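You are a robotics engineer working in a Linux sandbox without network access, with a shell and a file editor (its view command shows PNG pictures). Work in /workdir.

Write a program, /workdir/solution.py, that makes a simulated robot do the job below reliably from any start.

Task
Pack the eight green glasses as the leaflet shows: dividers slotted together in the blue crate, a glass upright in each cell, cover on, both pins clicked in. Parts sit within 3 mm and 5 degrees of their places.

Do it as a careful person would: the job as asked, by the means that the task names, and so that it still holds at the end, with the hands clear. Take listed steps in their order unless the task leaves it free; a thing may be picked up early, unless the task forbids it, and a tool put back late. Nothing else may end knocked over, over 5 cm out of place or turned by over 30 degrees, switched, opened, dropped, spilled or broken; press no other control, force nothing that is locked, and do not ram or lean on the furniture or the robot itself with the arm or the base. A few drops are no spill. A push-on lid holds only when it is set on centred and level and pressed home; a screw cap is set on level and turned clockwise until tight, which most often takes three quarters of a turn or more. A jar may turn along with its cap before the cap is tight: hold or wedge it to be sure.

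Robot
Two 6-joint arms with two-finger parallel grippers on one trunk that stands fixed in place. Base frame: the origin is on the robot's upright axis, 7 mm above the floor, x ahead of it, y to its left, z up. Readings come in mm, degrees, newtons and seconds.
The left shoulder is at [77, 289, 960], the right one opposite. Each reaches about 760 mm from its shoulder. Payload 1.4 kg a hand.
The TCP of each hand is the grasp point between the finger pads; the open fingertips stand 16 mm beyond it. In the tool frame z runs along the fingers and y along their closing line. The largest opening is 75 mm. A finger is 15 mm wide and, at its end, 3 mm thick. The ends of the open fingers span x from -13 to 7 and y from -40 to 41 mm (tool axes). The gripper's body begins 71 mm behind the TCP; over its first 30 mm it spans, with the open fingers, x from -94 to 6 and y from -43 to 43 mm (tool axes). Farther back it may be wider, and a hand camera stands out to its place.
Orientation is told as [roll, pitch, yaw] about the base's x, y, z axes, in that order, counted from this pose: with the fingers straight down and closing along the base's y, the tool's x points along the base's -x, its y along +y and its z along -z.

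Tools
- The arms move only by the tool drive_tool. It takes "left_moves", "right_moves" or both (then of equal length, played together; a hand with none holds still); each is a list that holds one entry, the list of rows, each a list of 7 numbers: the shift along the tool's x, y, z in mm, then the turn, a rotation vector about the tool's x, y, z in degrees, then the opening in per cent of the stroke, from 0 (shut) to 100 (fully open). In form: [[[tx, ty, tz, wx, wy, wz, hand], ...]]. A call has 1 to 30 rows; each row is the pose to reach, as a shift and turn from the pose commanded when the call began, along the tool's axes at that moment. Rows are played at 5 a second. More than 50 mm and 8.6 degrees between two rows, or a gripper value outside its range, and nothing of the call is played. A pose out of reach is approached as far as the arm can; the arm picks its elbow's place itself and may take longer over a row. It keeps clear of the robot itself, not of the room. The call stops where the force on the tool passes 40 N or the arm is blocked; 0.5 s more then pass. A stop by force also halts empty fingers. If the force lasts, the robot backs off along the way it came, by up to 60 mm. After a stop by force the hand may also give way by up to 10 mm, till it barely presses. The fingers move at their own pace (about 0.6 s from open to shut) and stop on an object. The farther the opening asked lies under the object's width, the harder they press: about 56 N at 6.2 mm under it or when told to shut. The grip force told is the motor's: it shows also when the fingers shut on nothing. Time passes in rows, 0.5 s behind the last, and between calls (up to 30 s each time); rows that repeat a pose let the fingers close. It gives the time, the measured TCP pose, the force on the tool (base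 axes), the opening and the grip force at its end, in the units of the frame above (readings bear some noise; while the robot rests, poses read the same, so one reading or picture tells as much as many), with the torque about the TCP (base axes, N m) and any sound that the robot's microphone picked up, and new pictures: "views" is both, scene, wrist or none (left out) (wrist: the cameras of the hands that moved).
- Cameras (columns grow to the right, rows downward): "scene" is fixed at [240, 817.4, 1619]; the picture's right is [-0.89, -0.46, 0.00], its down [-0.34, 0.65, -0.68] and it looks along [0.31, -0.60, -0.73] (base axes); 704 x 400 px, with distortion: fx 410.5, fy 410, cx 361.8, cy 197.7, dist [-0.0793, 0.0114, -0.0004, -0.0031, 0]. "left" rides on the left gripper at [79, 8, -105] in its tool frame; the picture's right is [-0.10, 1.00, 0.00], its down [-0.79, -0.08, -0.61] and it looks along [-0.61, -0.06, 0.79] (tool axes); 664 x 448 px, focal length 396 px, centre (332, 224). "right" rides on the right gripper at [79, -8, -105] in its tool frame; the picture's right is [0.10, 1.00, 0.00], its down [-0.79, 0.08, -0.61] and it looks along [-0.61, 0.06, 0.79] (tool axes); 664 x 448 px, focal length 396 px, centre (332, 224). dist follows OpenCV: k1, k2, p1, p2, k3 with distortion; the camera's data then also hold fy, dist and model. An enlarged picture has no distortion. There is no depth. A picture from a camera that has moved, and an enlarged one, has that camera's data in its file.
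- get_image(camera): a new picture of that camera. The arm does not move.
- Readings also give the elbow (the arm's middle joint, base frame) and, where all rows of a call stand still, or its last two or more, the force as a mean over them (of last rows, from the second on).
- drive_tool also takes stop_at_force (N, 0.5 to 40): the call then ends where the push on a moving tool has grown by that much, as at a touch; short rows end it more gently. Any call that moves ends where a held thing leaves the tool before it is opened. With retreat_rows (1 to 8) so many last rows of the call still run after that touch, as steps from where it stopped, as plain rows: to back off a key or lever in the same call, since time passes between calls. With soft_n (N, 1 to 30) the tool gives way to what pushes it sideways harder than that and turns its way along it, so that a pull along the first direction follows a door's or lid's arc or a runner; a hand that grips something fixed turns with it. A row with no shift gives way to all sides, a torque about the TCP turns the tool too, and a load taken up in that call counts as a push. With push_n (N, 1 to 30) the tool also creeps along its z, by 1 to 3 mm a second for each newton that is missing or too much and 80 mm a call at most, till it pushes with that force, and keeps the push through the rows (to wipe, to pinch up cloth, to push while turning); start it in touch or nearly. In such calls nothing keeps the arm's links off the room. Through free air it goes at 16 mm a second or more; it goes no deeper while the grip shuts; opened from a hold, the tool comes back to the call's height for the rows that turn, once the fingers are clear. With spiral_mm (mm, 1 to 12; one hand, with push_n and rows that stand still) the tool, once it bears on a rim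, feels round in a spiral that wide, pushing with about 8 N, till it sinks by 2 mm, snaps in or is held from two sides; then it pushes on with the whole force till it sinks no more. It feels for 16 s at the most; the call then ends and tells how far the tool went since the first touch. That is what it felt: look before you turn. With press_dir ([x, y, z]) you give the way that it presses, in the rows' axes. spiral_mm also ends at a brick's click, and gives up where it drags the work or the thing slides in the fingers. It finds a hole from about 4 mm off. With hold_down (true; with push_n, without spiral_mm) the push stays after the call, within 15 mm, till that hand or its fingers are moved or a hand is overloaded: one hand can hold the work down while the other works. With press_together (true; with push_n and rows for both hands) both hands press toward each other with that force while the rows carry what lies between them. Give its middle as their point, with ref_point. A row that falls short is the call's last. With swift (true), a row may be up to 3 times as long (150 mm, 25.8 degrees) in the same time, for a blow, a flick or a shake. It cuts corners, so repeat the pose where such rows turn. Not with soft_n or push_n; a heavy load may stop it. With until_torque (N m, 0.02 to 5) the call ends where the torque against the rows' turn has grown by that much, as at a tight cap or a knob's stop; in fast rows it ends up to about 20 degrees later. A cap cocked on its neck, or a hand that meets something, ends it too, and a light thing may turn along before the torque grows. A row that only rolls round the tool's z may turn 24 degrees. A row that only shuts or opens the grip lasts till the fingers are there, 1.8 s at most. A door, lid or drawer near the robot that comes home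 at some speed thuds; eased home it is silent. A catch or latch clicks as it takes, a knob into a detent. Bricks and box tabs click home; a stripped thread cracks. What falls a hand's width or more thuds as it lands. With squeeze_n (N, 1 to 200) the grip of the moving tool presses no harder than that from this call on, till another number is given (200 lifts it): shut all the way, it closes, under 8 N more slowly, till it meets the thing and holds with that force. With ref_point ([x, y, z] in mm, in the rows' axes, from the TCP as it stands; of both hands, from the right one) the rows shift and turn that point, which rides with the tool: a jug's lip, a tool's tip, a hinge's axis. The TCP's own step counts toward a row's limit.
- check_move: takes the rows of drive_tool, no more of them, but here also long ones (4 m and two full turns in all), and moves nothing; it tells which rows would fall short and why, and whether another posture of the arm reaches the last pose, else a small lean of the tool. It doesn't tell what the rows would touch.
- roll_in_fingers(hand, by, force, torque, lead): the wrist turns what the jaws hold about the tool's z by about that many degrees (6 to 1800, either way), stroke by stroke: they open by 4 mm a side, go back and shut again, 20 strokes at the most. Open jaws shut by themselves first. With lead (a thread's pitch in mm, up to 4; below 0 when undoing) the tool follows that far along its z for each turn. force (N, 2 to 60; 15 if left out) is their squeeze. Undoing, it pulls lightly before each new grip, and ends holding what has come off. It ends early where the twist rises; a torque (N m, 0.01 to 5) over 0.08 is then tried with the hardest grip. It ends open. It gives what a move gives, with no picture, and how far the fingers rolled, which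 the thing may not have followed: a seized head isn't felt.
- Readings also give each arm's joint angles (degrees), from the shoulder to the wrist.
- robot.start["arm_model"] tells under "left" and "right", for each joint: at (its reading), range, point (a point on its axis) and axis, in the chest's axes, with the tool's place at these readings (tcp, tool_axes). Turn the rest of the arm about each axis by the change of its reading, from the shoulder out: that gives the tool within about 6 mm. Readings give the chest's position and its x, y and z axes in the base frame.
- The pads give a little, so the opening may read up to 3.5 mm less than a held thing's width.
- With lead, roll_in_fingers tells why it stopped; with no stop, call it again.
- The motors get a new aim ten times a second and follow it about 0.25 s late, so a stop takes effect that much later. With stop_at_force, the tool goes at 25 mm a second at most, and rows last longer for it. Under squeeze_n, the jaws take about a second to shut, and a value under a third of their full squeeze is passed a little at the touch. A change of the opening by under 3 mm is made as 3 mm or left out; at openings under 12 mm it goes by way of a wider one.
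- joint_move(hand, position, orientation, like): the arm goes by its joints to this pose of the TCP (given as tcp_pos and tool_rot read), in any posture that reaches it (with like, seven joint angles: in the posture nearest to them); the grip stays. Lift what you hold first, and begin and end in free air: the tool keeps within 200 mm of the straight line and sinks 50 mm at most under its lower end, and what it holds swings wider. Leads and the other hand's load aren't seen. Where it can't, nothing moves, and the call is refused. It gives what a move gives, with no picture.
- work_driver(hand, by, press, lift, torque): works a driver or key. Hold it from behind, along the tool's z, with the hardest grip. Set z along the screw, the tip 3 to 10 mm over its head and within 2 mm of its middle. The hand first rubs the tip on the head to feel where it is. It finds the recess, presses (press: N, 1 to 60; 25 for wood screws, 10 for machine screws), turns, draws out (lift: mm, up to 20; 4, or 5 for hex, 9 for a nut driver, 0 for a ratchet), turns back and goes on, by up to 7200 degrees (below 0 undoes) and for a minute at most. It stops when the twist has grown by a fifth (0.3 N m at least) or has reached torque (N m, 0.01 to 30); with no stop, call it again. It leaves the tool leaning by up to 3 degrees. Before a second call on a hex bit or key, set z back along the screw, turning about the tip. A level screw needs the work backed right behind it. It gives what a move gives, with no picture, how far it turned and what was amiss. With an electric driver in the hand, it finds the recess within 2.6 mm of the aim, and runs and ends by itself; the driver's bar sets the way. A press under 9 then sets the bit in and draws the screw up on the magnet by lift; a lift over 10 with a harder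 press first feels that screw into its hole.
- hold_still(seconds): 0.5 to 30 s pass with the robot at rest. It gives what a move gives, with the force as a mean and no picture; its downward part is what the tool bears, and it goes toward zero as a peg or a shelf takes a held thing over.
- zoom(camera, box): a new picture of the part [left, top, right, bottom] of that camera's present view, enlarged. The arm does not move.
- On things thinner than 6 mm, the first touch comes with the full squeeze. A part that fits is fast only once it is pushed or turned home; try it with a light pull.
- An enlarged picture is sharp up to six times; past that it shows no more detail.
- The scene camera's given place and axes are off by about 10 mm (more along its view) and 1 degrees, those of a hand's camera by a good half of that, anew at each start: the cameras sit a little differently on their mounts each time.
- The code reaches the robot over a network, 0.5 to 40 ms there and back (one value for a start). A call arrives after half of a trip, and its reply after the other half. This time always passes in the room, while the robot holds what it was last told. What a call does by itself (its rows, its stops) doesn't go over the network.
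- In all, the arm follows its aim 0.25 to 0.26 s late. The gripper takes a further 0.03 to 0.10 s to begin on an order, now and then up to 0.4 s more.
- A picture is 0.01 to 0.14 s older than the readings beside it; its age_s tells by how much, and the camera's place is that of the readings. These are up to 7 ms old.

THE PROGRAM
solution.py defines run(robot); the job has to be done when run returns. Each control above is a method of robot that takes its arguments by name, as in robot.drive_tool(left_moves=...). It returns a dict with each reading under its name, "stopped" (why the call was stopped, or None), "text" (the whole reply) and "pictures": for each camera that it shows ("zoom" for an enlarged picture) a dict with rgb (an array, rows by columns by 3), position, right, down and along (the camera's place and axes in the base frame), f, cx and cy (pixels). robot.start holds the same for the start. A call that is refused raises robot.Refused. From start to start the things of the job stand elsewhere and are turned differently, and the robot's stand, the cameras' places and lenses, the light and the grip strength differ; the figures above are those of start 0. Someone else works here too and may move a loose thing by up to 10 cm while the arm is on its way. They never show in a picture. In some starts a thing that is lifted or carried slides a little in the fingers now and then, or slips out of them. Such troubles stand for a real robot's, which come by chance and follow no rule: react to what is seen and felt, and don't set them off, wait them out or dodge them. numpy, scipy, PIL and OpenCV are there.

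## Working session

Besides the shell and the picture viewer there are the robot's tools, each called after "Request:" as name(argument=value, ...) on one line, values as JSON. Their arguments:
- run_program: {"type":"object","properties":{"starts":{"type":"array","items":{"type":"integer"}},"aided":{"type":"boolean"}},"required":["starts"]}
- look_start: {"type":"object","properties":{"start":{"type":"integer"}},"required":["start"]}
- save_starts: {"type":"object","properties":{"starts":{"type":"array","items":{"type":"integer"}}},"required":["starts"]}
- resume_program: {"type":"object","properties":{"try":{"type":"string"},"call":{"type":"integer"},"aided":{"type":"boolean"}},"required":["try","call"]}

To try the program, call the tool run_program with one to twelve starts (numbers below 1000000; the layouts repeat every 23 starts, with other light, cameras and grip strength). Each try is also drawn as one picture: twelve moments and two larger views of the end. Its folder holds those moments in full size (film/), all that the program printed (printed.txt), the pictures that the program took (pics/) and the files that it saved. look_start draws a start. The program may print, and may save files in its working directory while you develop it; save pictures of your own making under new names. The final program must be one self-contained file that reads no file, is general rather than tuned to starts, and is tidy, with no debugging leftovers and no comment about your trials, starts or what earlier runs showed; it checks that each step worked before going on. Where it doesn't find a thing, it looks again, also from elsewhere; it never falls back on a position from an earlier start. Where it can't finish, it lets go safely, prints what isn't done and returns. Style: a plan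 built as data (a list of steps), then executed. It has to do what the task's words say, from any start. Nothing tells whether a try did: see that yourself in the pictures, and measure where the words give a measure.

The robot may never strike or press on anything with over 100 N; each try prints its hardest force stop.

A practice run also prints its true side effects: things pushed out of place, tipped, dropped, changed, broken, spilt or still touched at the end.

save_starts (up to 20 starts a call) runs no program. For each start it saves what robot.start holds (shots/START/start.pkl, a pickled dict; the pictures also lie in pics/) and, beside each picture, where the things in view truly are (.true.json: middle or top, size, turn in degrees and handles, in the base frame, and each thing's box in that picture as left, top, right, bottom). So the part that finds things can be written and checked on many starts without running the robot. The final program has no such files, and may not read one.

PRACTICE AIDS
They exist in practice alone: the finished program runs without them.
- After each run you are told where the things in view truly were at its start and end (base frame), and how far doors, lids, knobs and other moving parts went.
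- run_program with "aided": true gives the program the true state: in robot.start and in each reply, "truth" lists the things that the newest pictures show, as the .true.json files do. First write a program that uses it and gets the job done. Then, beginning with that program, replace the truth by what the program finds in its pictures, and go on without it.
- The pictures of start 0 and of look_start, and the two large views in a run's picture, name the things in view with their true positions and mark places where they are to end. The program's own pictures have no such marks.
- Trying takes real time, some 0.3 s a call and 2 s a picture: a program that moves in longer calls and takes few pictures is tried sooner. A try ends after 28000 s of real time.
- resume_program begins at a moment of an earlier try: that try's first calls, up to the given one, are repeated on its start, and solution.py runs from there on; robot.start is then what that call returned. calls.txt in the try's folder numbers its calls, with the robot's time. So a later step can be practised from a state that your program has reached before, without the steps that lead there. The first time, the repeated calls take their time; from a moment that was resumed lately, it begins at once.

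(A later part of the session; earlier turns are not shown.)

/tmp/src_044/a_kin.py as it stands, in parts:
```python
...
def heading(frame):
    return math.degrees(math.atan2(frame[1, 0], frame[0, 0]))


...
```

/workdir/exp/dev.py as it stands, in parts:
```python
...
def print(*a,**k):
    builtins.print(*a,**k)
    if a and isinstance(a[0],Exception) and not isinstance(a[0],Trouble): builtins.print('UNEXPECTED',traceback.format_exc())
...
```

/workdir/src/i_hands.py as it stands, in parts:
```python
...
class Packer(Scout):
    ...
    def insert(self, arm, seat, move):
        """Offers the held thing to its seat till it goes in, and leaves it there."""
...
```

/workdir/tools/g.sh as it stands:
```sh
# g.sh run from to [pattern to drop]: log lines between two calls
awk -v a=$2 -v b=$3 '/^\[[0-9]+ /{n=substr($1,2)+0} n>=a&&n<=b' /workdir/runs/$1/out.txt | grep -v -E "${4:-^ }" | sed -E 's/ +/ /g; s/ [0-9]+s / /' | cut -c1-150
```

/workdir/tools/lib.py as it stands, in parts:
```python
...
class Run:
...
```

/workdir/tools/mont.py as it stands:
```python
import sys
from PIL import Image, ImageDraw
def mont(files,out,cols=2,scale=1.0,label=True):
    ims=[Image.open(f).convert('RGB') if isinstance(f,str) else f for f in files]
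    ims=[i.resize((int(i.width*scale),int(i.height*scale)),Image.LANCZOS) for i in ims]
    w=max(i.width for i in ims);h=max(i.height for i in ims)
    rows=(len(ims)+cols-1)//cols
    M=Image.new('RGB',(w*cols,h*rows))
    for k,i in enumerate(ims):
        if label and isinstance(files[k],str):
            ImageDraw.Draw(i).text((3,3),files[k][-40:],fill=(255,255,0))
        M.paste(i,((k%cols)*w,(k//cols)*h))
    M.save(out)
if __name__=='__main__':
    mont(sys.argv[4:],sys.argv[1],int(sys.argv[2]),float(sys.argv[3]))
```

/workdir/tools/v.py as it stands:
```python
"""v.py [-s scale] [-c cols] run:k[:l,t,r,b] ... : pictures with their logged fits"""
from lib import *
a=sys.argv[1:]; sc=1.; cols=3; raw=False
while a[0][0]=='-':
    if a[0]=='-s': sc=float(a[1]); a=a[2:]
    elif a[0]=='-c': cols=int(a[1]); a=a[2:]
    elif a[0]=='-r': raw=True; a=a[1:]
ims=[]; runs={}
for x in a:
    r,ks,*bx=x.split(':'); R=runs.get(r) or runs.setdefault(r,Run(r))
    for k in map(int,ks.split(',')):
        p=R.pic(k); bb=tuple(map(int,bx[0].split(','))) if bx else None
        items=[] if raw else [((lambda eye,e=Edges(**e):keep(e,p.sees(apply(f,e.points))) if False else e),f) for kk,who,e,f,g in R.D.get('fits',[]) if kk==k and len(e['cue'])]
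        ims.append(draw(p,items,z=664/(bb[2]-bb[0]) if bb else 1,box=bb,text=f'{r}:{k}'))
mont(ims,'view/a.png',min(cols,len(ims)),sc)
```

```bash
cd /workdir && grep -m4 "cal " runs/044_start26/out.txt | cut -c1-260; bash tools/g.sh 044_start26 85 200 zzz | cut -c1-140 | head -70
```

```text
[26 44s p10] cal left [373.4  19.7 733.9] 81.6 [1.5 1.2 2.5 5.9 3.3 5.1 3.3 2.6 2.  2. ] [-0.   0.   0.   0.4 -0.4  0.   0.  -0.2  3.2  0.9  0.9  0.   0.   0.3 -0.7  0.9 -0.2 -0.6  0.3 -0.3  0. ]
[49 85s p21] cal right [398.8  19.6 730.4] 81.3 [1.3 1.8 1.9 1.7 2.8 1.8 1.8 1.5 1.1 2.9] [-0.  -0.  -0.  -0.3 -0.9  0.   0.2  0.1 -2.7  1.   0.8  0.   0.   0.3 -0.9  1.1 -0.3 -0.4 -0.5 -0.2  0.1]
[85 p36] fit see_thing 0.82 164 [ 1. 0.6 0.4 0.6 -0.1 -0. ]
[89 p37] fit see_thing 0.80 121 [-0.2 -0.5 -0.4 0.1 -0. -0. ]
[90 p37] take -> width 2.3 lag [ 0.1 0.2 0.3 -0.2 -0.2 0.2]
[92 p38] fit see_held 0.80 41 [ 0.7 -0.1 0.5 -0.4 -0.5 0.2]
[92 p38] see_held -> width 2.3 true-est [-0.7 -2.9 -2.1] yaw 0.3 tilt 2/0.9
[94 p39] fit see_held 0.77 40 [ 1.8 -0.1 1.1 -0.3 -1.4 0.3]
[94 p39] see_held -> width 2.0 true-est [-1.3 0.2 -3.3] yaw -0.4 tilt 4/0.6
[94 p39] fit see_crate 0.82 123 [-0.5 0.6 0.1 -0.1 0. 0. ]
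[98 p40] fit see_held 0.76 39 [ 1.8 -0. 1. -0.2 -1.2 0.3]
[98 p40] see_held -> width 2.0 true-est [-1.4 0.8 -2.8] yaw 0.1 tilt 3/0.2
[98 p40] fit see_crate 0.87 125 [-0.2 -0. 0. 0. 0. -0.1]
[102 p41] fit see_held 0.75 38 [ 1.7 -0. 1. -0.2 -1.1 0.3]
[102 p41] see_held -> width 2.0 true-est [-2.8 0.9 -3.8] yaw -0.1 tilt 3/0.2
[102 p41] fit see_crate 0.87 122 [ 0.2 -0. 0.5 0.1 0. 0.1]
[104 p41] offer -> False (0, 0, 0) 28.2
[107 p42] fit see_held 0.86 44 [ 0.9 -0. 0.6 -0.5 -10.1 -0.1]
[107 p42] see_held -> width 2.0 true-est [ 0.5 -0.1 -0.3] yaw -0.3 tilt 6/8.9
[107 p42] fit see_crate 0.87 124 [ 0.3 0.3 -0.6 0. -0.1 -0. ]
[110 p43] fit see_held 0.82 42 [-0. 0. 0.1 0.1 0.2 -0. ]
[110 p43] see_held -> width 2.0 true-est [-0.3 0.2 -1.1] yaw -0.1 tilt 3/0.2
[110 p43] fit see_crate 0.83 110 [ 0.7 0.8 -0.1 0.1 -0.1 0. ]
[114 p43] offer -> False (0, 0, 0) 12.3
[117 p44] fit see_held 0.86 44 [-0. 0. 0.1 0. 0.3 -0. ]
[117 p44] see_held -> width 2.0 true-est [ 0.5 1.3 -0.7] yaw -1.0 tilt 3/0.3
[117 p44] fit see_crate 0.86 115 [ 0.4 -1. 0. 0. 0. 0.1]
[119 p45] fit see_held 0.80 41 [-0. 0. 0.1 0. 0.1 0. ]
[119 p45] see_held -> width 2.0 true-est [ 0.9 -0.1 -0.9] yaw 0.1 tilt 3/0.1
[119 p45] fit see_crate 0.87 116 [-0.7 0.2 0.2 0. 0.2 -0. ]
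[121 p45] offer -> False (-2.5, 0, 0) 22.2
[124 p46] fit see_held 0.90 46 [-1.2 -0.1 -0.5 -0.2 1. -0.2]
[124 p46] see_held -> width 2.0 true-est [ 2.3 0.5 -0. ] yaw -1.0 tilt 7/1.6
[124 p46] fit see_crate 0.85 118 [ 0.7 0.3 0.2 -0. -0.1 0. ]
[128 p47] fit see_held 0.88 45 [-0. -0. 0.2 0. 0.3 0. ]
[128 p47] see_held -> width 2.0 true-est [ 3.7 0.8 -0. ] yaw -0.9 tilt 6/0.5
[128 p47] fit see_crate 0.84 114 [-1.2 -0.2 0. -0. 0.1 -0.1]
[130 p48] fit see_held 0.88 45 [ 0. -0. 0.2 -0. 0.3 0. ]
[130 p48] see_held -> width 2.0 true-est [2.1 0.4 0.3] yaw -0.9 tilt 5/0.5
[130 p48] fit see_crate 0.84 112 [ 0.4 -0. -0.4 0. -0. 0. ]
[132 p48] offer -> False (2.5, 0, 0) 24.5
[135 p49] fit see_held 0.88 45 [-0. -0. 0.2 -0. 0.3 0. ]
[135 p49] see_held -> width 2.0 true-est [ 3.1 -2.5 -0.4] yaw 0.9 tilt 5/0.4
[135 p49] fit see_crate 0.80 107 [ 3.7 2.1 0.3 0. -0.1 -0.7]
[138 p50] fit see_held 0.90 46 [ 0. -0. 0.2 0. 0.3 0. ]
[138 p50] see_held -> width 2.0 true-est [ 6.8 1.1 -0.1] yaw 0.1 tilt 5/0.5
[138 p50] fit see_crate 0.81 108 [ 0.2 -0.7 -0.1 -0.1 0.1 0. ]
[140 p50] offer -> False (0, 2, 0) 23.4
[143 p51] fit see_held 0.88 44 [-0.8 -0.1 -0.2 0.1 0.6 0. ]
[143 p51] see_held -> width 2.0 true-est [8.7 0.3 0.8] yaw -0.7 tilt 6/0.9
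[143 p51] fit see_crate 0.86 114 [ 0.1 -0.3 0. 0. 0. -0. ]
[148 p52] fit see_held 0.90 45 [-0. -0. 0.2 0. 0.3 0. ]
[148 p52] see_held -> width 2.0 true-est [ 8.2 -0.3 1.2] yaw 0.1 tilt 6/0.7
[148 p52] fit see_crate 0.85 115 [ 0.2 -0.3 0. 0. 0.1 0.1]
[153 p53] fit see_held 0.90 45 [ 0. -0. 0.2 -0. 0.3 0. ]
[153 p53] see_held -> width 2.0 true-est [8.7 0. 0.8] yaw 0.2 tilt 5/0.4
[153 p53] fit see_crate 0.85 115 [-0. 0.4 -0. -0. -0. -0.1]
[155 p53] offer -> False (0, -2, 0) 23.1
[156 p53] REGRIP
[163 p54] fit see_thing 0.76 113 [-1.8 0.4 0.1 0.6 -0.1 0. ]
[168 p55] fit see_thing 0.75 96 [-0.1 0.3 0.3 0.1 -0. 0. ]
[171 p56] fit see_held 0.81 42 [-0.2 -0.2 -0. -0.4 0.2 0.2]
[171 p56] see_held -> width 2.3 true-est [ 4.8 0.5 -2. ] yaw -0.0 tilt 0/0.9
[173 p57] fit see_held 0.83 43 [-0.2 -0.1 -0. -0.3 0.2 0.2]
[173 p57] see_held -> width 2.3 true-est [ 5.2 0. -0.8] yaw -0.4 tilt 0/0.4
[173 p57] fit see_crate 0.81 122 [ 2.8 -0.6 0. -0.2 0.1 0.1]
[177 p58] fit see_held 0.83 43 [-0.2 -0.1 0. -0.3 0.2 0.2]
[177 p58] see_held -> width 2.3 true-est [ 8.5 0. -0.6] yaw 0.2 tilt 0/0.1
[177 p58] fit see_crate 0.81 116 [ 0.3 0.3 -0.1 0. -0.1 -0. ]
[184 p59] fit see_held 0.83 43 [-0.2 -0.1 -0. -0.3 0.2 0.2]
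[184 p59] see_held -> width 2.3 true-est [ 8.5 -0. -0.2] yaw 0.1 tilt 0/0.2
[184 p59] fit see_crate 0.87 125 [ 0.5 0. -0.2 0. 0. 0. ]
```

```bash
cd /workdir && python3 tools/v.py 26:38,39,41,49,57,58; python3 - <<'EOF'
import sys; sys.path.insert(0,'/workdir/tools')
from lib import *
R=Run('26')
for k,who,e,f,g in R.D['fits']:
    if who=='see_crate' and k<135 and k%3==0:
        c=[t for t in R.P[k]['truth'] if 'blue glass' in t['name']][0]; print(k,c['centre'][:2],c['yaw'],(f[:3,3]-[*c['centre'][:2],731]).round(1),round(heading(f),1),end=' | ')
EOF
```

```text
39 [387.0, 21.0] 82.0 [-1.6 -1.8  1.3] 81.5 | 42 [387.0, 21.0] 82.0 [-1.8 -1.5  1.3] 81.4 | 45 [387.0, 21.0] 82.0 [-1.7 -1.1  1.5] 81.5 | 48 [387.0, 21.0] 82.0 [-1.8 -1.2  1.3] 81.4 | 51 [385.0, 20.0] 81.0 [-0.4  3.9  1.5] 80.8 | 57 [385.0, 20.0] 81.0 [0.7 6.7 1.6] 80.8 | 60 [385.0, 20.0] 81.0 [0.7 8.1 1.1] 80.8 | 63 [385.0, 20.0] 81.0 [0.3 7.7 1.4] 80.8 | 66 [385.0, 20.0] 81.0 [0.5 8.9 1.1] 80.8 | 69 [385.0, 20.0] 81.0 [0.5 8.7 1.5] 80.8 | 72 [385.0, 20.0] 81.0 [-0.2  4.2  1.3] 80.8 | 81 [385.0, 20.0] 81.0 [-1.3 -2.4  0.7] 80.8 | 84 [385.0, 20.0] 81.0 [-1.5 -2.1  1.1] 80.8 | 87 [385.0, 20.0] 81.0 [-0.9 -2.   1.5] 80.9 | 90 [385.0, 20.0] 81.0 [-1.4 -2.3  1.3] 80.9 | 93 [385.0, 20.0] 81.0 [-1.7 -2.   1.2] 80.8 | 96 [385.0, 20.0] 81.0 [-1.4 -2.   1.1] 80.7 | 102 [385.0, 20.0] 81.0 [-1.5 -2.   1. ] 80.9 | 105 [385.0, 20.0] 81.0 [-1.5 -2.   1.1] 80.8 | 108 [385.0, 20.0] 81.0 [-1.6 -2.4  1.2] 80.8 | 111 [385.0, 20.0] 81.0 [-2.2 -2.2  0.9] 80.8 | 114 [385.0, 20.0] 81.0 [-1.7 -2.3  1.1] 80.8 | 123 [385.0, 20.0] 81.0 [-1.2 -1.9  1.1] 80.8 | 126 [384.0, 20.0] 81.0 [-1.2 -2.1  1.3] 80.7 | 129 [382.0, 22.0] 81.0 [-1.1 -1.9  1.6] 80.8 | 132 [382.0, 22.0] 81.0 [-1.5 -2.2  1.2] 80.7 | 
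```

View /workdir/view/a.png

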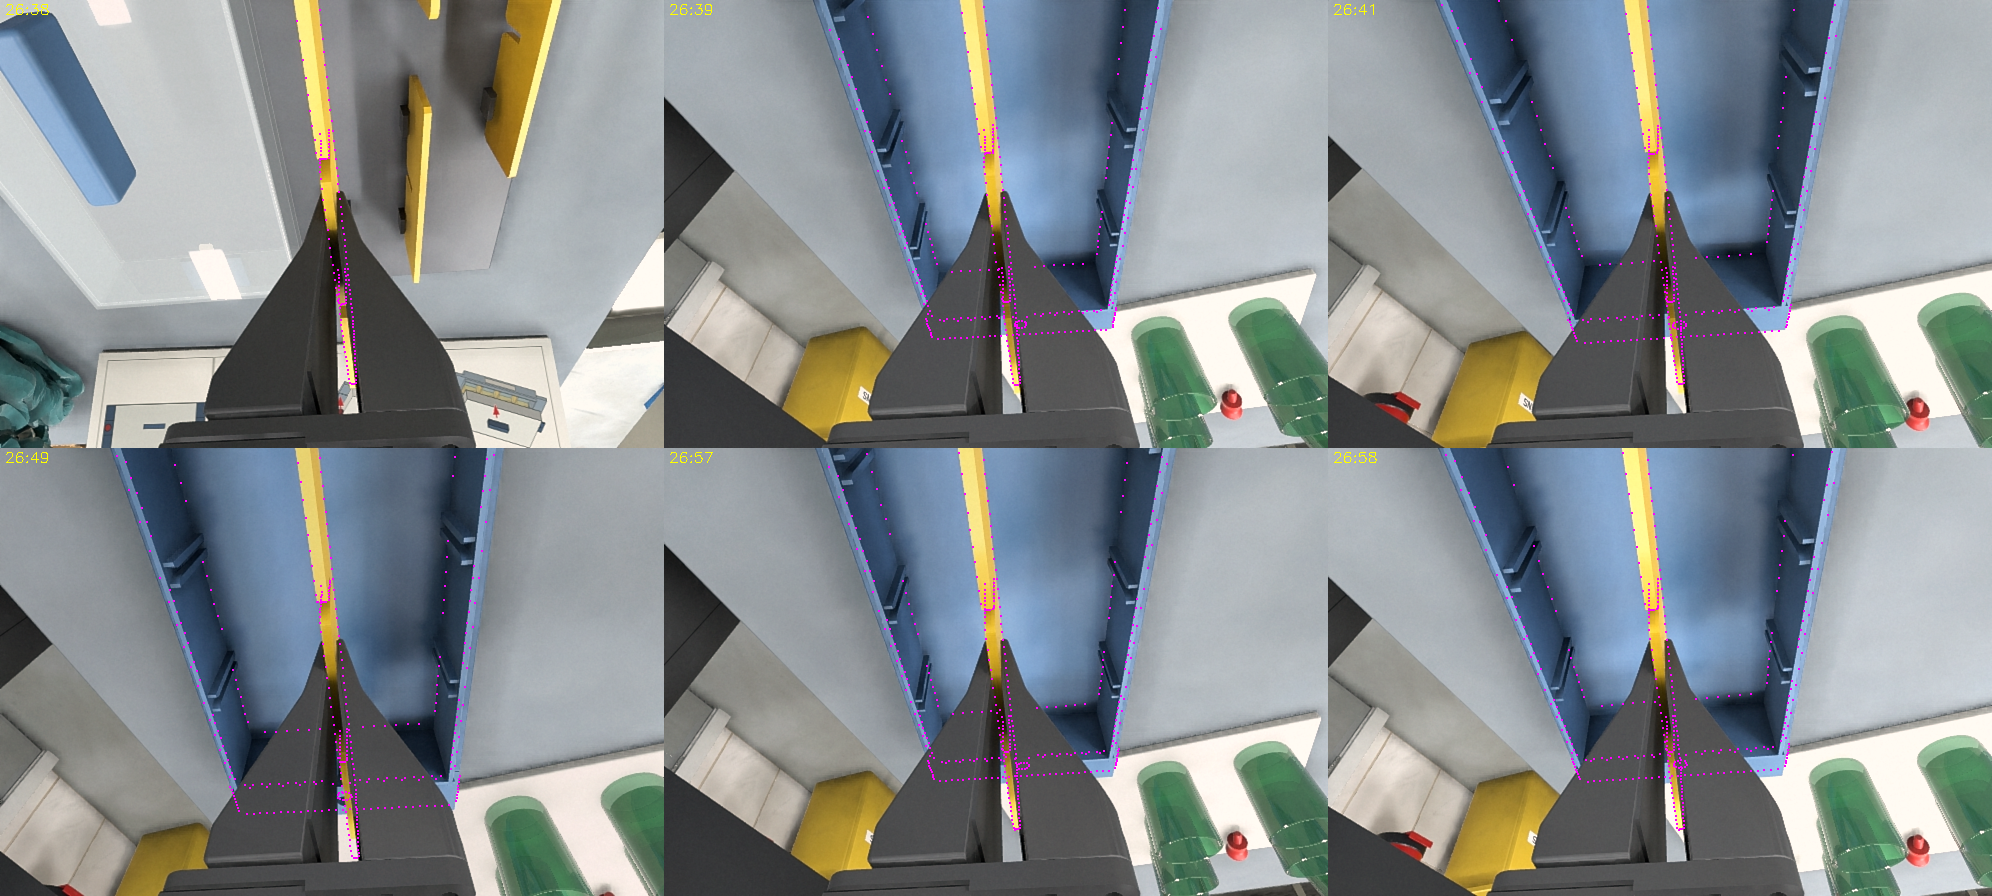

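```bash
cd /workdir && cat > tools/off.py <<'EOF'
"""off.py RUN a b: one line per offer: last true-est before it"""
import sys,re
last='';sh=''
for l in open(f'/workdir/runs/{sys.argv[1]}/out.txt'):
    m=re.match(r'\[(\d+) \d+s (p\d+)\] (.*)',l)
    if not m or not int(sys.argv[2])<=int(m[1])<=int(sys.argv[3]): continue
    t=re.sub(' +',' ',m[3])
    if 'fit see_held' in t: sh=t[13:]
    if t.startswith('see_held'): last=t[21:]
    if t.startswith('offer'): print(m[1],m[2],t[9:],'|',last,'|',sh)
    if t.startswith(('REGRIP','TAKE')): print(m[1],t)
EOF
python3 tools/off.py 044_start26 230 560; sed -n 62,222p src/b_shapes.py
```

```text
235 p73 False (5, 0, 0) 37.2 |  true-est [ 7.4 0.2 -0.3] yaw 0.1 tilt 1/0.1 |  0.81 42 [-0.8 -0.1 -0.4 -0.3 0.8 0.1]
236 REGRIP
292 p83 False (0, 0, 0) 38.1 |  true-est [ 16.2 0.2 -12.2] yaw -0.2 tilt 4/1.7 |  0.61 31 [ 0.2 0.8 0.5 0.3 -0.3 0. ]
301 p85 False (0, 0, 0.8) 37.2 |  true-est [ 17.1 1.2 -10.7] yaw 0.3 tilt 5/0.4 |  0.57 29 [-0. 0.6 0.4 -0. -0.2 -0. ]
311 p89 False (0, 0, -0.8) 37.4 |  true-est [17.4 1.3 -9.6] yaw 0.1 tilt 6/0.0 |  0.55 28 [-0. 0.7 0.4 0.1 -0. -0.2]
325 p92 False (-2, -2, 0) 36.7 |  true-est [17.5 0.5 -9. ] yaw 0.0 tilt 6/0.0 |  0.58 29 [-0.1 0.7 0.3 0. -0. -0.2]
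334 p94 False (2, 2, 0) 26.7 |  true-est [17.1 0.6 -9.6] yaw 0.2 tilt 6/0.1 |  0.58 29 [ 0. 0.7 0.3 0. -0. -0.2]
342 p96 False (-8, 0, 0) 27.6 |  true-est [17.8 0.5 -5.8] yaw 0.1 tilt 9/0.4 |  0.56 28 [-0. 0.7 0.3 -0.2 0.1 -0.4]
343 REGRIP
369 p102 False (0, 0, 0) 19.3 |  true-est [ 3.1 -0.5 7.4] yaw -0.1 tilt 1/0.1 |  0.84 42 [ 0.1 -0.1 -0.3 -0.2 -0. 0. ]
377 p104 False (2, -2, 0) 19.1 |  true-est [ 6.7 -0.5 9.9] yaw -0.9 tilt 5/0.5 |  0.88 45 [ 0.2 0. -0.2 0. 0.3 0. ]
386 p106 False (-2, 2, 0) 7.4 |  true-est [ 8. -0.4 9. ] yaw -0.8 tilt 4/0.4 |  0.88 46 [ 0.2 -0. -0.1 0. 0.3 0.1]
400 p109 False (0, -4.5, 0) 8.8 |  true-est [10.8 -1.3 10.8] yaw -0.9 tilt 8/0.2 |  0.83 43 [-4.6 -0.2 -0.7 -0.5 1.8 -0.4]
412 p112 False (0, 4.5, 0) 8.1 |  true-est [14.1 -2.2 12.4] yaw -1.1 tilt 10/0.1 |  0.75 39 [-7.5 -0.5 -0.2 -1.1 1. -0.5]
422 p114 False (8, 0, 0) 7.7 |  true-est [13.1 -2.3 13.1] yaw -0.9 tilt 11/0.2 |  0.75 39 [-7.5 -0.5 -0.2 -1.1 0.9 -0.5]
437 TAKE left long divider [367.8 393.7 765.6] tilt 0 lean 5 cost 0.6 grip 37
461 p124 False (0, 0, 0) 12.2 |  true-est [ 0.7 -0.5 3.7] yaw -0.0 tilt 3/0.0 |  0.69 35 [ 0.1 -0.4 -0.2 -0.8 0.3 -0.1]
472 p126 False (0, 0, 0) 13.3 |  true-est [ 1.2 -1.1 3.2] yaw -0.0 tilt 3/0.2 |  0.69 35 [ 0.3 -0.4 -0.2 -0.8 0.1 -0.2]
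480 p128 False (-2.5, 0, 0) 20.9 |  true-est [ 0.5 -0.4 3.4] yaw 0.2 tilt 3/0.6 |  0.76 39 [ 0. -0.4 -0.3 -0.7 0.4 -0.1]
492 p131 False (2.5, 0, 0) 21.0 |  true-est [ 0.2 -0.3 4.4] yaw -1.0 tilt 6/0.3 |  0.73 37 [-0.2 -0.6 -0.5 -1.2 0.7 -0.3]
508 p135 False (0, 2, 0) 20.0 |  true-est [ 1. -0.6 5.4] yaw -0.1 tilt 6/0.3 |  0.69 35 [ 0.2 -0.6 -0.3 -1.1 0.6 -0.4]
515 p137 False (0, -2, 0) 19.8 |  true-est [ 0.8 -0.2 5. ] yaw -0.9 tilt 6/0.1 |  0.71 36 [-0.1 -0.6 -0.5 -1.2 0.7 -0.4]
516 REGRIP
543 p143 True (0, 0, 0) -0.3 |  true-est [-0.5 0.8 -0.2] yaw -0.1 tilt 0/0.2 |  0.78 40 [-0. -0.2 0.1 -0.5 -0.1 0.1]
552 TAKE left short divider [374.7 475.6 763.1] tilt 1 lean 5 cost 0.9 grip 7

def placed(shape, frame):
    """The shape as it lies at this frame."""
    def edges_seen(eye):
        edges = shape(apply(inverse(frame), eye))
        return Edges(apply(frame, edges.points), edges.along @ frame[:3, :3].T, edges.side @ frame[:3, :3].T, edges.cue)
    return edges_seen


def together(shapes):
    return lambda eye: join([shape(eye) for shape in shapes])


def rounded(shape, radius):
    """The silhouette of the shape grown by this radius."""
    def edges_seen(eye):
        edges = shape(eye)
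        inward = unit(np.cross(edges.along, eye - edges.points))
        inward *= np.sign((inward * edges.side).sum(1, keepdims=True))
        return edges._replace(points=edges.points - radius * inward, side=inward)
    return edges_seen


class Boxy:
    """Straight edges, hidden by the part's own boxes."""

    def __init__(self, edges, blocks):
        self.edges, self.blocks = edges, blocks

    def __call__(self, eye):
        return unhidden(self.edges, eye, self.blocks)


class Plate:
    """The silhouette of an anticlockwise (x, z) outline with some thickness along y."""

    def __init__(self, outline, half, cue):
        points = np.array([(x, 0.0, z) for x, z in outline])
        ahead = np.roll(points, -1, 0)
        normals = unit(np.cross([0, 1, 0], ahead - points))
        thick = np.array([0.0, half, 0.0])
        groups, faces = [], []
        for start, end, normal, before in zip(points, ahead, normals, np.roll(normals, 1, 0)):
            step = 4.0 if abs(normal[2]) > 0.9 else 2.0
            for side in (thick, -thick):
                groups.append(line(start + side, end + side, -normal - unit(side), cue, step))
                faces += [(normal, unit(side))] * len(groups[-1].cue)
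            if np.cross(normal, before)[1] > 0:
                in_slot = abs(start[0]) < points[:, 0].max() - 5  # there the plate's own shade lies behind
                groups.append(line(start - thick * 0.6, start + thick * 0.6, -normal - before,
                                   BRIGHT if in_slot else cue, 0.42))
                faces += [(normal, before)] * len(groups[-1].cue)
        self.edges, self.faces = join(groups), np.array(faces)

    def __call__(self, eye):
        facing = np.einsum('nkj,nj->nk', self.faces, eye - self.edges.points)
        return keep(self.edges, facing.prod(1) < 0)


def limbs(low, high, eye, cue, step):
    """The two contour lines of a cone between the (z, radius) pairs."""
    slope = (high[1] - low[1]) / (high[0] - low[0])
    cosine = (low[1] + slope * (eye[2] - low[0])) / (math.hypot(eye[0], eye[1]) + 1e-9)
    found = []
    for sign in (1, -1) if abs(cosine) < 1 else ():
        angle = math.atan2(eye[1], eye[0]) + sign * math.acos(cosine)
        out = np.array([math.cos(angle), math.sin(angle), 0.0])
        found.append(line(out * low[1] + UP * low[0], out * high[1] + UP * high[0], -out, cue, step))
    return found


class Turned:
    """The silhouette of an opaque body with a (z, radius) profile."""

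    def __init__(self, profile, cue):
        self.profile, self.cue = np.array(profile, float), cue
        self.rings = join([circle(UP * z, r, -1, cue, int(r * 4)) for z, r in profile])
        self.levels = np.arange(profile[0][0], profile[-1][0] + 0.01, 0.5)
        self.radii = np.interp(self.levels, *self.profile.T)

    def __call__(self, eye):
        groups = [self.rings]
        for low, high in zip(self.profile[:-1], self.profile[1:]):
            groups += limbs(low, high, eye, self.cue, 1.5) if high[0] - low[0] > 1 else []
        edges = join(groups)
        depths = np.array([0.7, 1.5, 2.5, 4, 6, 8, 11, 14, 18, 22, 27, 32, 38])
        passed = edges.points[:, None] + unit(eye - edges.points)[:, None] * np.r_[depths, -depths][:, None]
        inside = np.hypot(passed[..., 0], passed[..., 1]) < np.interp(passed[..., 2], *self.profile.T, 0, 0) - 0.08
        return keep(edges, ~inside.any(1))


# The crate's frame is at the middle of its underside, x along its length.
CRATE_LENGTH, CRATE_BODY, CRATE_WIDTH = 165.5, 135.5, 67.3
INNER_LENGTH, INNER_WIDTH, LIP = 126.4, 58.4, 2.2
FLOOR, FLANGE_LOW, LEDGE, CRATE_TOP = 4.0, 24.2, 36.0, 46.0
HOLE = 152.4


def crate_shapes():
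    flange = mirrored(join([
        line((CRATE_LENGTH, 0, LEDGE), (CRATE_LENGTH, CRATE_WIDTH - 2, LEDGE), UP, ANY),
        line((CRATE_BODY + 2, CRATE_WIDTH, LEDGE), (CRATE_LENGTH - 2, CRATE_WIDTH, LEDGE), UP, ANY, 3),
        line((CRATE_LENGTH, 0, FLANGE_LOW), (CRATE_LENGTH, CRATE_WIDTH - 2, FLANGE_LOW), UP, ANY, 8),
        line((CRATE_BODY + 2, CRATE_WIDTH, FLANGE_LOW), (CRATE_LENGTH - 2, CRATE_WIDTH, FLANGE_LOW), UP, ANY, 6),
        line((CRATE_LENGTH, CRATE_WIDTH, FLANGE_LOW + 2), (CRATE_LENGTH, CRATE_WIDTH, LEDGE - 2), UP, ANY)]), 0, 1)
    holes = mirrored(circle(np.array([HOLE, 0, LEDGE]), 4.25, 1, BRIGHT, 12), 0)
    lip = mirrored(join([
        line((INNER_LENGTH, 8, CRATE_TOP), (INNER_LENGTH, INNER_WIDTH - 2, CRATE_TOP), (1, 0, 0), BRIGHT, 5),
        line((8, INNER_WIDTH, CRATE_TOP), (56, INNER_WIDTH, CRATE_TOP), (0, 1, 0), BRIGHT, 5),
        line((72, INNER_WIDTH, CRATE_TOP), (124, INNER_WIDTH, CRATE_TOP), (0, 1, 0), BRIGHT, 5),
        line((INNER_LENGTH + LIP, 0, CRATE_TOP), (INNER_LENGTH + LIP, 56, CRATE_TOP), (-1, 0, 0), BRIGHT, 10),
        line((0, INNER_WIDTH + LIP, CRATE_TOP), (124, INNER_WIDTH + LIP, CRATE_TOP), (0, -1, 0), BRIGHT, 10)]), 0, 1)
    floor = mirrored(join([
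        line((INNER_LENGTH, 10, FLOOR), (INNER_LENGTH, INNER_WIDTH - 6, FLOOR), (-1, 0, 0), BRIGHT, 7),
        line((10, INNER_WIDTH, FLOOR), (54, INNER_WIDTH, FLOOR), (0, -1, 0), BRIGHT, 7),
        line((74, INNER_WIDTH, FLOOR), (120, INNER_WIDTH, FLOOR), (0, -1, 0), BRIGHT, 7)]), 0, 1)
    walls = paired(((INNER_LENGTH, -CRATE_WIDTH, FLANGE_LOW), (CRATE_LENGTH, CRATE_WIDTH, LEDGE)),
                   ((INNER_LENGTH, -CRATE_WIDTH, 0), (CRATE_BODY, CRATE_WIDTH, LEDGE)),
                   ((-CRATE_BODY, INNER_WIDTH, 0), (CRATE_BODY, CRATE_WIDTH, LEDGE)),
                   ((INNER_LENGTH, -INNER_WIDTH - LIP, 0), (INNER_LENGTH + LIP, INNER_WIDTH + LIP, CRATE_TOP)),
                   ((-INNER_LENGTH - LIP, INNER_WIDTH, 0), (INNER_LENGTH + LIP, INNER_WIDTH + LIP, CRATE_TOP)))
    return (Boxy(join([flange, holes, lip, floor]), walls), Boxy(join([flange, holes, lip]), walls),
            Boxy(keep(flange, abs(flange.points[:, 1]) > 26), np.r_[walls, paired(((-134, -66, 0), (134, 66, 77)))]))


EMPTY_CRATE, CRATE_RIM, CRATE_FLANGES = crate_shapes()

# The other parts' frames are also at the middle of their undersides; the pin's is at its tip.
BOARD = 8.0
LONG_HALF, SHORT_HALF, DIVIDER_HEIGHT, PITCH = 126.0, 58.0, 40.0, 64.0
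COVER_LENGTH, COVER_WIDTH, COVER_HEIGHT, TAB, TAB_WIDTH = 134.1, 66.2, 41.0, 4.3, 21.8
HANDLE_LENGTH, HANDLE_TOP = 35.0, 65.0
HOLDER_SIZE, HOLDER_HOLE = (40.4, 10.4, 17.0), 30.0
GLASS_HEIGHT, GLASS_RADIUS = 66.0, 24.5
PIN_PROFILE = [(0, 2.75), (1.9, 3.95), (16.3, 3.95), (16.31, 9.5), (20, 9.5), (22.9, 7.95), (34.3, 7.95),
               (38.6, 10.55), (41.5, 10.55), (42.4, 9.8)]
PIN_SHAFT, PIN_LENGTH = 16.3, 42.4


def divider_shape(half, slots, slots_up):
    edge = [(half, 36), (half - 2, 40)]
    for x in slots:
        edge += [(x + 3.8, 40), (x + 1.8, 36), (x + 1.8, 19.5), (x - 1.8, 19.5), (x - 1.8, 36), (x - 3.8, 40)]
    outline = [(2 - half, 0), (half - 2, 0), (half, 2)] + edge + [(2 - half, 40), (-half, 36), (-half, 2)]
    if slots_up:
        return Plate(outline, 1.5, YELLOW)
    creases = mirrored(line((half, -0.9, 38), (half, 0.9, 38), (-1, 0, 1), BRIGHT, 0.42), 0)
    return together([Plate([(-x, DIVIDER_HEIGHT - z) for x, z in outline], 1.5, YELLOW),
                     lambda eye: keep(creases, creases.points[:, 0] * eye[0] > half ** 2)])


def divider_top(half):
    """The lit upper face, which is what shows of a divider in the crate."""
    edges = mirrored(line((8, 1.5, DIVIDER_HEIGHT), (half - 6, 1.5, DIVIDER_HEIGHT), (0, -1, 0), BRIGHT, 5), 0, 1)
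    edges = keep(edges, abs(edges.points[:, 0] % PITCH - PITCH / 2) < 26)
    return lambda eye: edges


def cover_shape():
    top = mirrored(join([line((0, 64.9, 39.4), (132, 64.9, 39.4), (0, -1, 0), BRIGHT),
                         line((132.8, 0, 39.4), (132.8, 64, 39.4), (-1, 0, 0), BRIGHT)]), 0, 1)
```

```bash
cd /workdir && ls && wc -l src/*.py && cat build.sh && cat exp/dev.py
```

```text
__pycache__
build.sh
exp
pics
runs
shots
solution.py
src
start0
tools
view
    14 src/_head.py
   131 src/a_kin.py
   296 src/b_shapes.py
   165 src/b_things.py
   174 src/c_vision.py
   240 src/d_arm.py
   228 src/e_find.py
   249 src/f_bench.py
   190 src/g_choose.py
   243 src/h_scene.py
   333 src/i_hands.py
    42 src/j_run.py
  2305 total
#!/bin/bash
# build.sh [extra files]: concatenates the sources into solution.py
cd /workdir; (for f in $(LC_ALL=C ls src/*.py); do cat $f; echo; done; cat /dev/null "$@") > solution.py; python -m py_compile solution.py && wc -l solution.py


# ======== development harness (not part of the final program)
import pickle, time, sys, traceback
np.set_printoptions(precision=1,suppress=True,linewidth=220)
DEV=dict(pics=[],calls=[],truth=None,t=0.,n=0,marks=[])
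def say(*a): print('[%d %.0fs p%d]'%(DEV['n'],DEV['t'],len(DEV['pics'])-1),*a,flush=True)
DROP=dict(rows=None)
def maybe_drop(robot,name,kw):
    if DROP['rows'] is None or name!='drive_tool' or not JOB.busy.held: return
    a=JOB.busy; key=a.hand+'_moves'; rows=[list(r) for r in kw[key][0]]; k=DROP['rows']
    if k>=len(rows): DROP['rows']-=len(rows); return
    DROP['rows']=None; rows=(rows+rows[-1:]*3)[:k+3]
    for r in rows[k:]: r[6]=min(100,(a.width+9)/.75)
    robot.drive_tool(**{key:[rows]}); DEV['n']+=1; r=robot.drive_tool(**{key:[[[0]*7]*3]}); say('NOTE practice drop'); return {**r,'stopped':'the held thing left the tool'}
class Rec:
    def __init__(s,robot): s.r=robot; s.start=robot.start; s.Refused=robot.Refused; DEV['truth']=robot.start.get('truth')
    def __getattr__(s,name):
        def f(**kw):
            DEV['n']+=1
            try: r=maybe_drop(s.r,name,kw) or getattr(s.r,name)(**kw)
            except s.Refused as e: say('REFUSED',name,e); raise
            DEV['t']=r.get('time_s',DEV['t'])
            if r.get('pictures'): DEV['truth']=r.get('truth')
            DEV['calls'].append((name,kw,{k:v for k,v in r.items() if k not in('pictures','truth')}))
            extra=[l for l in r.get('text','').split('\n') if l and not l.startswith(('time_s','left_','right_','chest')) and 'joints allow' not in l and (r.get('stopped') or 'stops so far' not in l)]
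            if name in('drive_tool','joint_move','hold_still') and (extra or r.get('stopped')): say('TEXT',name,r.get('stopped'),' | '.join(extra)[:300])
            return r
        return f
_picture=Arm.picture
def _pic(self,box=None):
    p=_picture(self); p.k=len(DEV['pics'])
    DEV['pics'].append(dict(cam=self.hand if box is None else 'zoom',hand=self.hand,eye=p.eye.copy(),gains=p.gains,f=p.focal,c=p.centre,clear=cv2.imencode('.png',p.clear)[1],truth=DEV['truth'],
        tool=self.tool,hold=self.hold.copy(),held=self.held and self.held.kind.name,width=self.width,n=DEV['n'],t=DEV['t']))
    return p
Arm.picture=_pic
_cal=Arm.calibrate
def _calib(self,S):
    C,m=_cal(self,S)
    if len(S)>=10 or m.max()>9: say('cal',self.hand,C[:3,3],'%.1f'%heading(C),m,self.errors if len(S)>=10 else '')
    return C,m
Arm.calibrate=_calib
def true_things(name): return [t for t in DEV['truth'] or [] if name in t['name']]
NAMES={LONG:'long div',SHORT:'short div',COVER:'cover',GLASS:'dessert',PIN:'pin',CRATE:'blue glass',HOLDER:'holder'}
def true_in_crate(kind,near):
    c=true_things('blue glass'); T=true_things(NAMES[kind])
    if not c or not T: return None
    C=facing(pose((*c[0]['centre'][:2],c[0]['foot_top_z'][0]),turn((0,0,c[0]['yaw']))),JOB.bench.crate.frame)
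    return min((np.r_[apply(inverse(C),(*t['centre'][:2],t['foot_top_z'][0]))-near,t['tilt']] for t in T),key=lambda d:np.linalg.norm(d[:3]))
_refit=refit
def refit(picture,shape,guess,*a):
    f=_refit(picture,shape,guess,*a); who=sys._getframe(1).f_code.co_name
    if who.startswith(('<','find')): return f
    say('  fit',who,'%.2f'%f.share,f.count,difference(guess,f.frame))
    e=shape(apply(inverse(f.frame),picture.eye[:3,3])); DEV.setdefault('fits',[]).append((getattr(picture,'k',None),who,Edges(*(np.float32(c) if c.ndim>1 else c for c in e))._asdict(),f.frame,guess)); return f
def traced(cls,name,before=None,after=None):
    old=getattr(cls,name)
    def new(self,*a,**k):
        if before: say(name.upper(),*before(self,*a,**k))
        r=old(self,*a,**k)
        w=after and after(self,r,*a,**k)
        if w: say(name,'->',*w)
        return r
    setattr(cls,name,new)
def snapshot():
    B=JOB.bench; K=lambda t:B.things.index(t) if t in B.things else None
    DEV.setdefault('states',{})[DEV['n']]=pickle.dumps(dict(things=[(t.kind.name,{k:v for k,v in vars(t).items() if k not in('kind','shape')}) for t in B.things],bench={k:([tuple(b) for b in v] if k=='clutter' else v) for k,v in vars(B).items() if k not in('things','bare','fallen')},
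        arms={h:({k:v for k,v in vars(a).items() if k not in('robot','held')},K(a.held)) for h,a in JOB.arms.items()},busy=JOB.busy and JOB.busy.hand)); DEV['bare']=np.float32(B.bare); return 'call %d cpu %.0f'%(DEV['n'],time.process_time())
def restore(J,D,n):
    S=pickle.loads(D['states'][n]); B=J.bench; vars(B).update(S['bench']); B.clutter=[Block(*b) for b in B.clutter]; B.bare=D['bare']; B.things=[]
    for name,v in S['things']: t=Thing([k for k in NAMES if k.name==name][0],v['frame']); vars(t).update(v); B.things.append(t)
    for h,(v,k) in S['arms'].items(): vars(J.arms[h]).update(v); J.arms[h].held=None if k is None else B.things[k]
    J.busy=S['busy'] and J.arms[S['busy']]
_init=Packer.__init__
def _newinit(self,robot):
    global JOB
    JOB=self
    if 'RESUME' in globals():
        def apart(r):
            T=[d for d in pickle.load(open('/workdir/runs/%s/dev.pkl'%r[0],'rb'))['pics'] if d['n']<=r[1]][-1]['truth']
            return np.mean([min(np.linalg.norm(np.subtract(a['centre'],b['centre'])) for b in T) for a in robot.start['truth']])
        run_,n=min(RESUME,key=apart); print('resumed',run_,n); robot.start={**pickle.load(open('/workdir/shots/0/start.pkl','rb'))}; _init(self,robot); restore(self,pickle.load(open('/workdir/runs/%s/dev.pkl'%run_,'rb')),n); DEV['n']=n; del PLAN[:2]
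    else: _init(self,robot)
Packer.__init__=_newinit
traced(Packer,'carry',lambda s,k:(k.name,len(s.bench.vacant(k)),snapshot()))
traced(Chooser,'route',lambda s,t,g:(snapshot(),))
traced(Chooser,'crate_move',lambda s:(snapshot(),[(k.name[:5],len(s.bench.of(k))) for k in FINDERS]),lambda s,r:(r and (int(r[0].arm),difference(s.bench.crate.frame,facing(r[1],s.bench.crate.frame))),))
traced(Packer,'take',lambda s,a,t,m:(a.hand,t.kind.name,t.middle,'tilt %.0f lean %.0f cost %.1f grip'%(tilt(t.frame),180-tilt(t.frame@t.kind.holds[m.twin,m.grip]),m.cost),m.grip),lambda s,r,a,t,m:('width',a.width,'lag',a.lag))
traced(Packer,'insert',None,lambda s,r,a,seat,m:('TRUE',[true_in_crate(k,seat[:3,3]) for k,ss in SEATS.items() if any(np.allclose(x[:3,3],seat[:3,3]) for x in ss)]))
traced(Packer,'offer',None,lambda s,r,a,seat,o:(r,o,'%.1f'%s.height(a,seat)))
traced(Packer,'click_in',lambda s,p:(snapshot(),),lambda s,r,p:(s.busy.hand,'lean %.0f'%(180-tilt(s.busy.tool)),p.clicked,true_in_crate(PIN,p.seat[:3,3])))
traced(Arm,'press',None,lambda s,r,f,o=None:(f,s.tool[:3,3],DEV['calls'][-1][2].get(s.hand+'_ft_force')) if f>4 else None)
traced(Scout,'locate_crate',lambda s,a:(a.hand,),lambda s,r,a:(s.bench.crate.frame[:3,3],heading(s.bench.crate.frame)))
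def held_error(s,r,a,p):
    F=inverse(s.bench.crate.frame)@a.tool@a.hold; c=true_things('blue glass'); T=true_things(NAMES[a.held.kind]); m=apply(F,a.held.kind.middle)
    if not c or not T: return ('width',a.width)
    C=facing(pose((*c[0]['centre'][:2],c[0]['foot_top_z'][0]),turn((0,0,c[0]['yaw']))),s.bench.crate.frame)
    t=min(T,key=lambda t:np.linalg.norm(apply(inverse(C),t['centre'])-m))
    return 'width',a.width,'true-est',apply(inverse(C),t['centre'])-m,'yaw %.1f tilt %s/%.1f'%(wrap(t['yaw']-c[0]['yaw']-heading(F),90),t['tilt'],tilt(F))
traced(Packer,'see_held',None,held_error)
traced(Packer,'regrip',lambda s,a,m:())
traced(Packer,'set_down',lambda s,a,f:(f[:3,3],))
import builtins
def print(*a,**k):
    builtins.print(*a,**k)
    if a and isinstance(a[0],Exception) and not isinstance(a[0],Trouble): builtins.print('UNEXPECTED',traceback.format_exc())
_run=globals().get('run')
def run(robot):
    old=sys.stdout; sys.stdout=open('out.txt','w'); t=time.process_time()
    try: (globals().get('experiment') or _run)(Rec(robot))
    except Exception: traceback.print_exc(file=sys.stdout); print(traceback.format_exc().split("\n")[-2],file=old)
    finally:
        say('cpu %.0f'%(time.process_time()-t)); pickle.dump(DEV,open('dev.pkl','wb')); sys.stdout.close(); sys.stdout=old
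```

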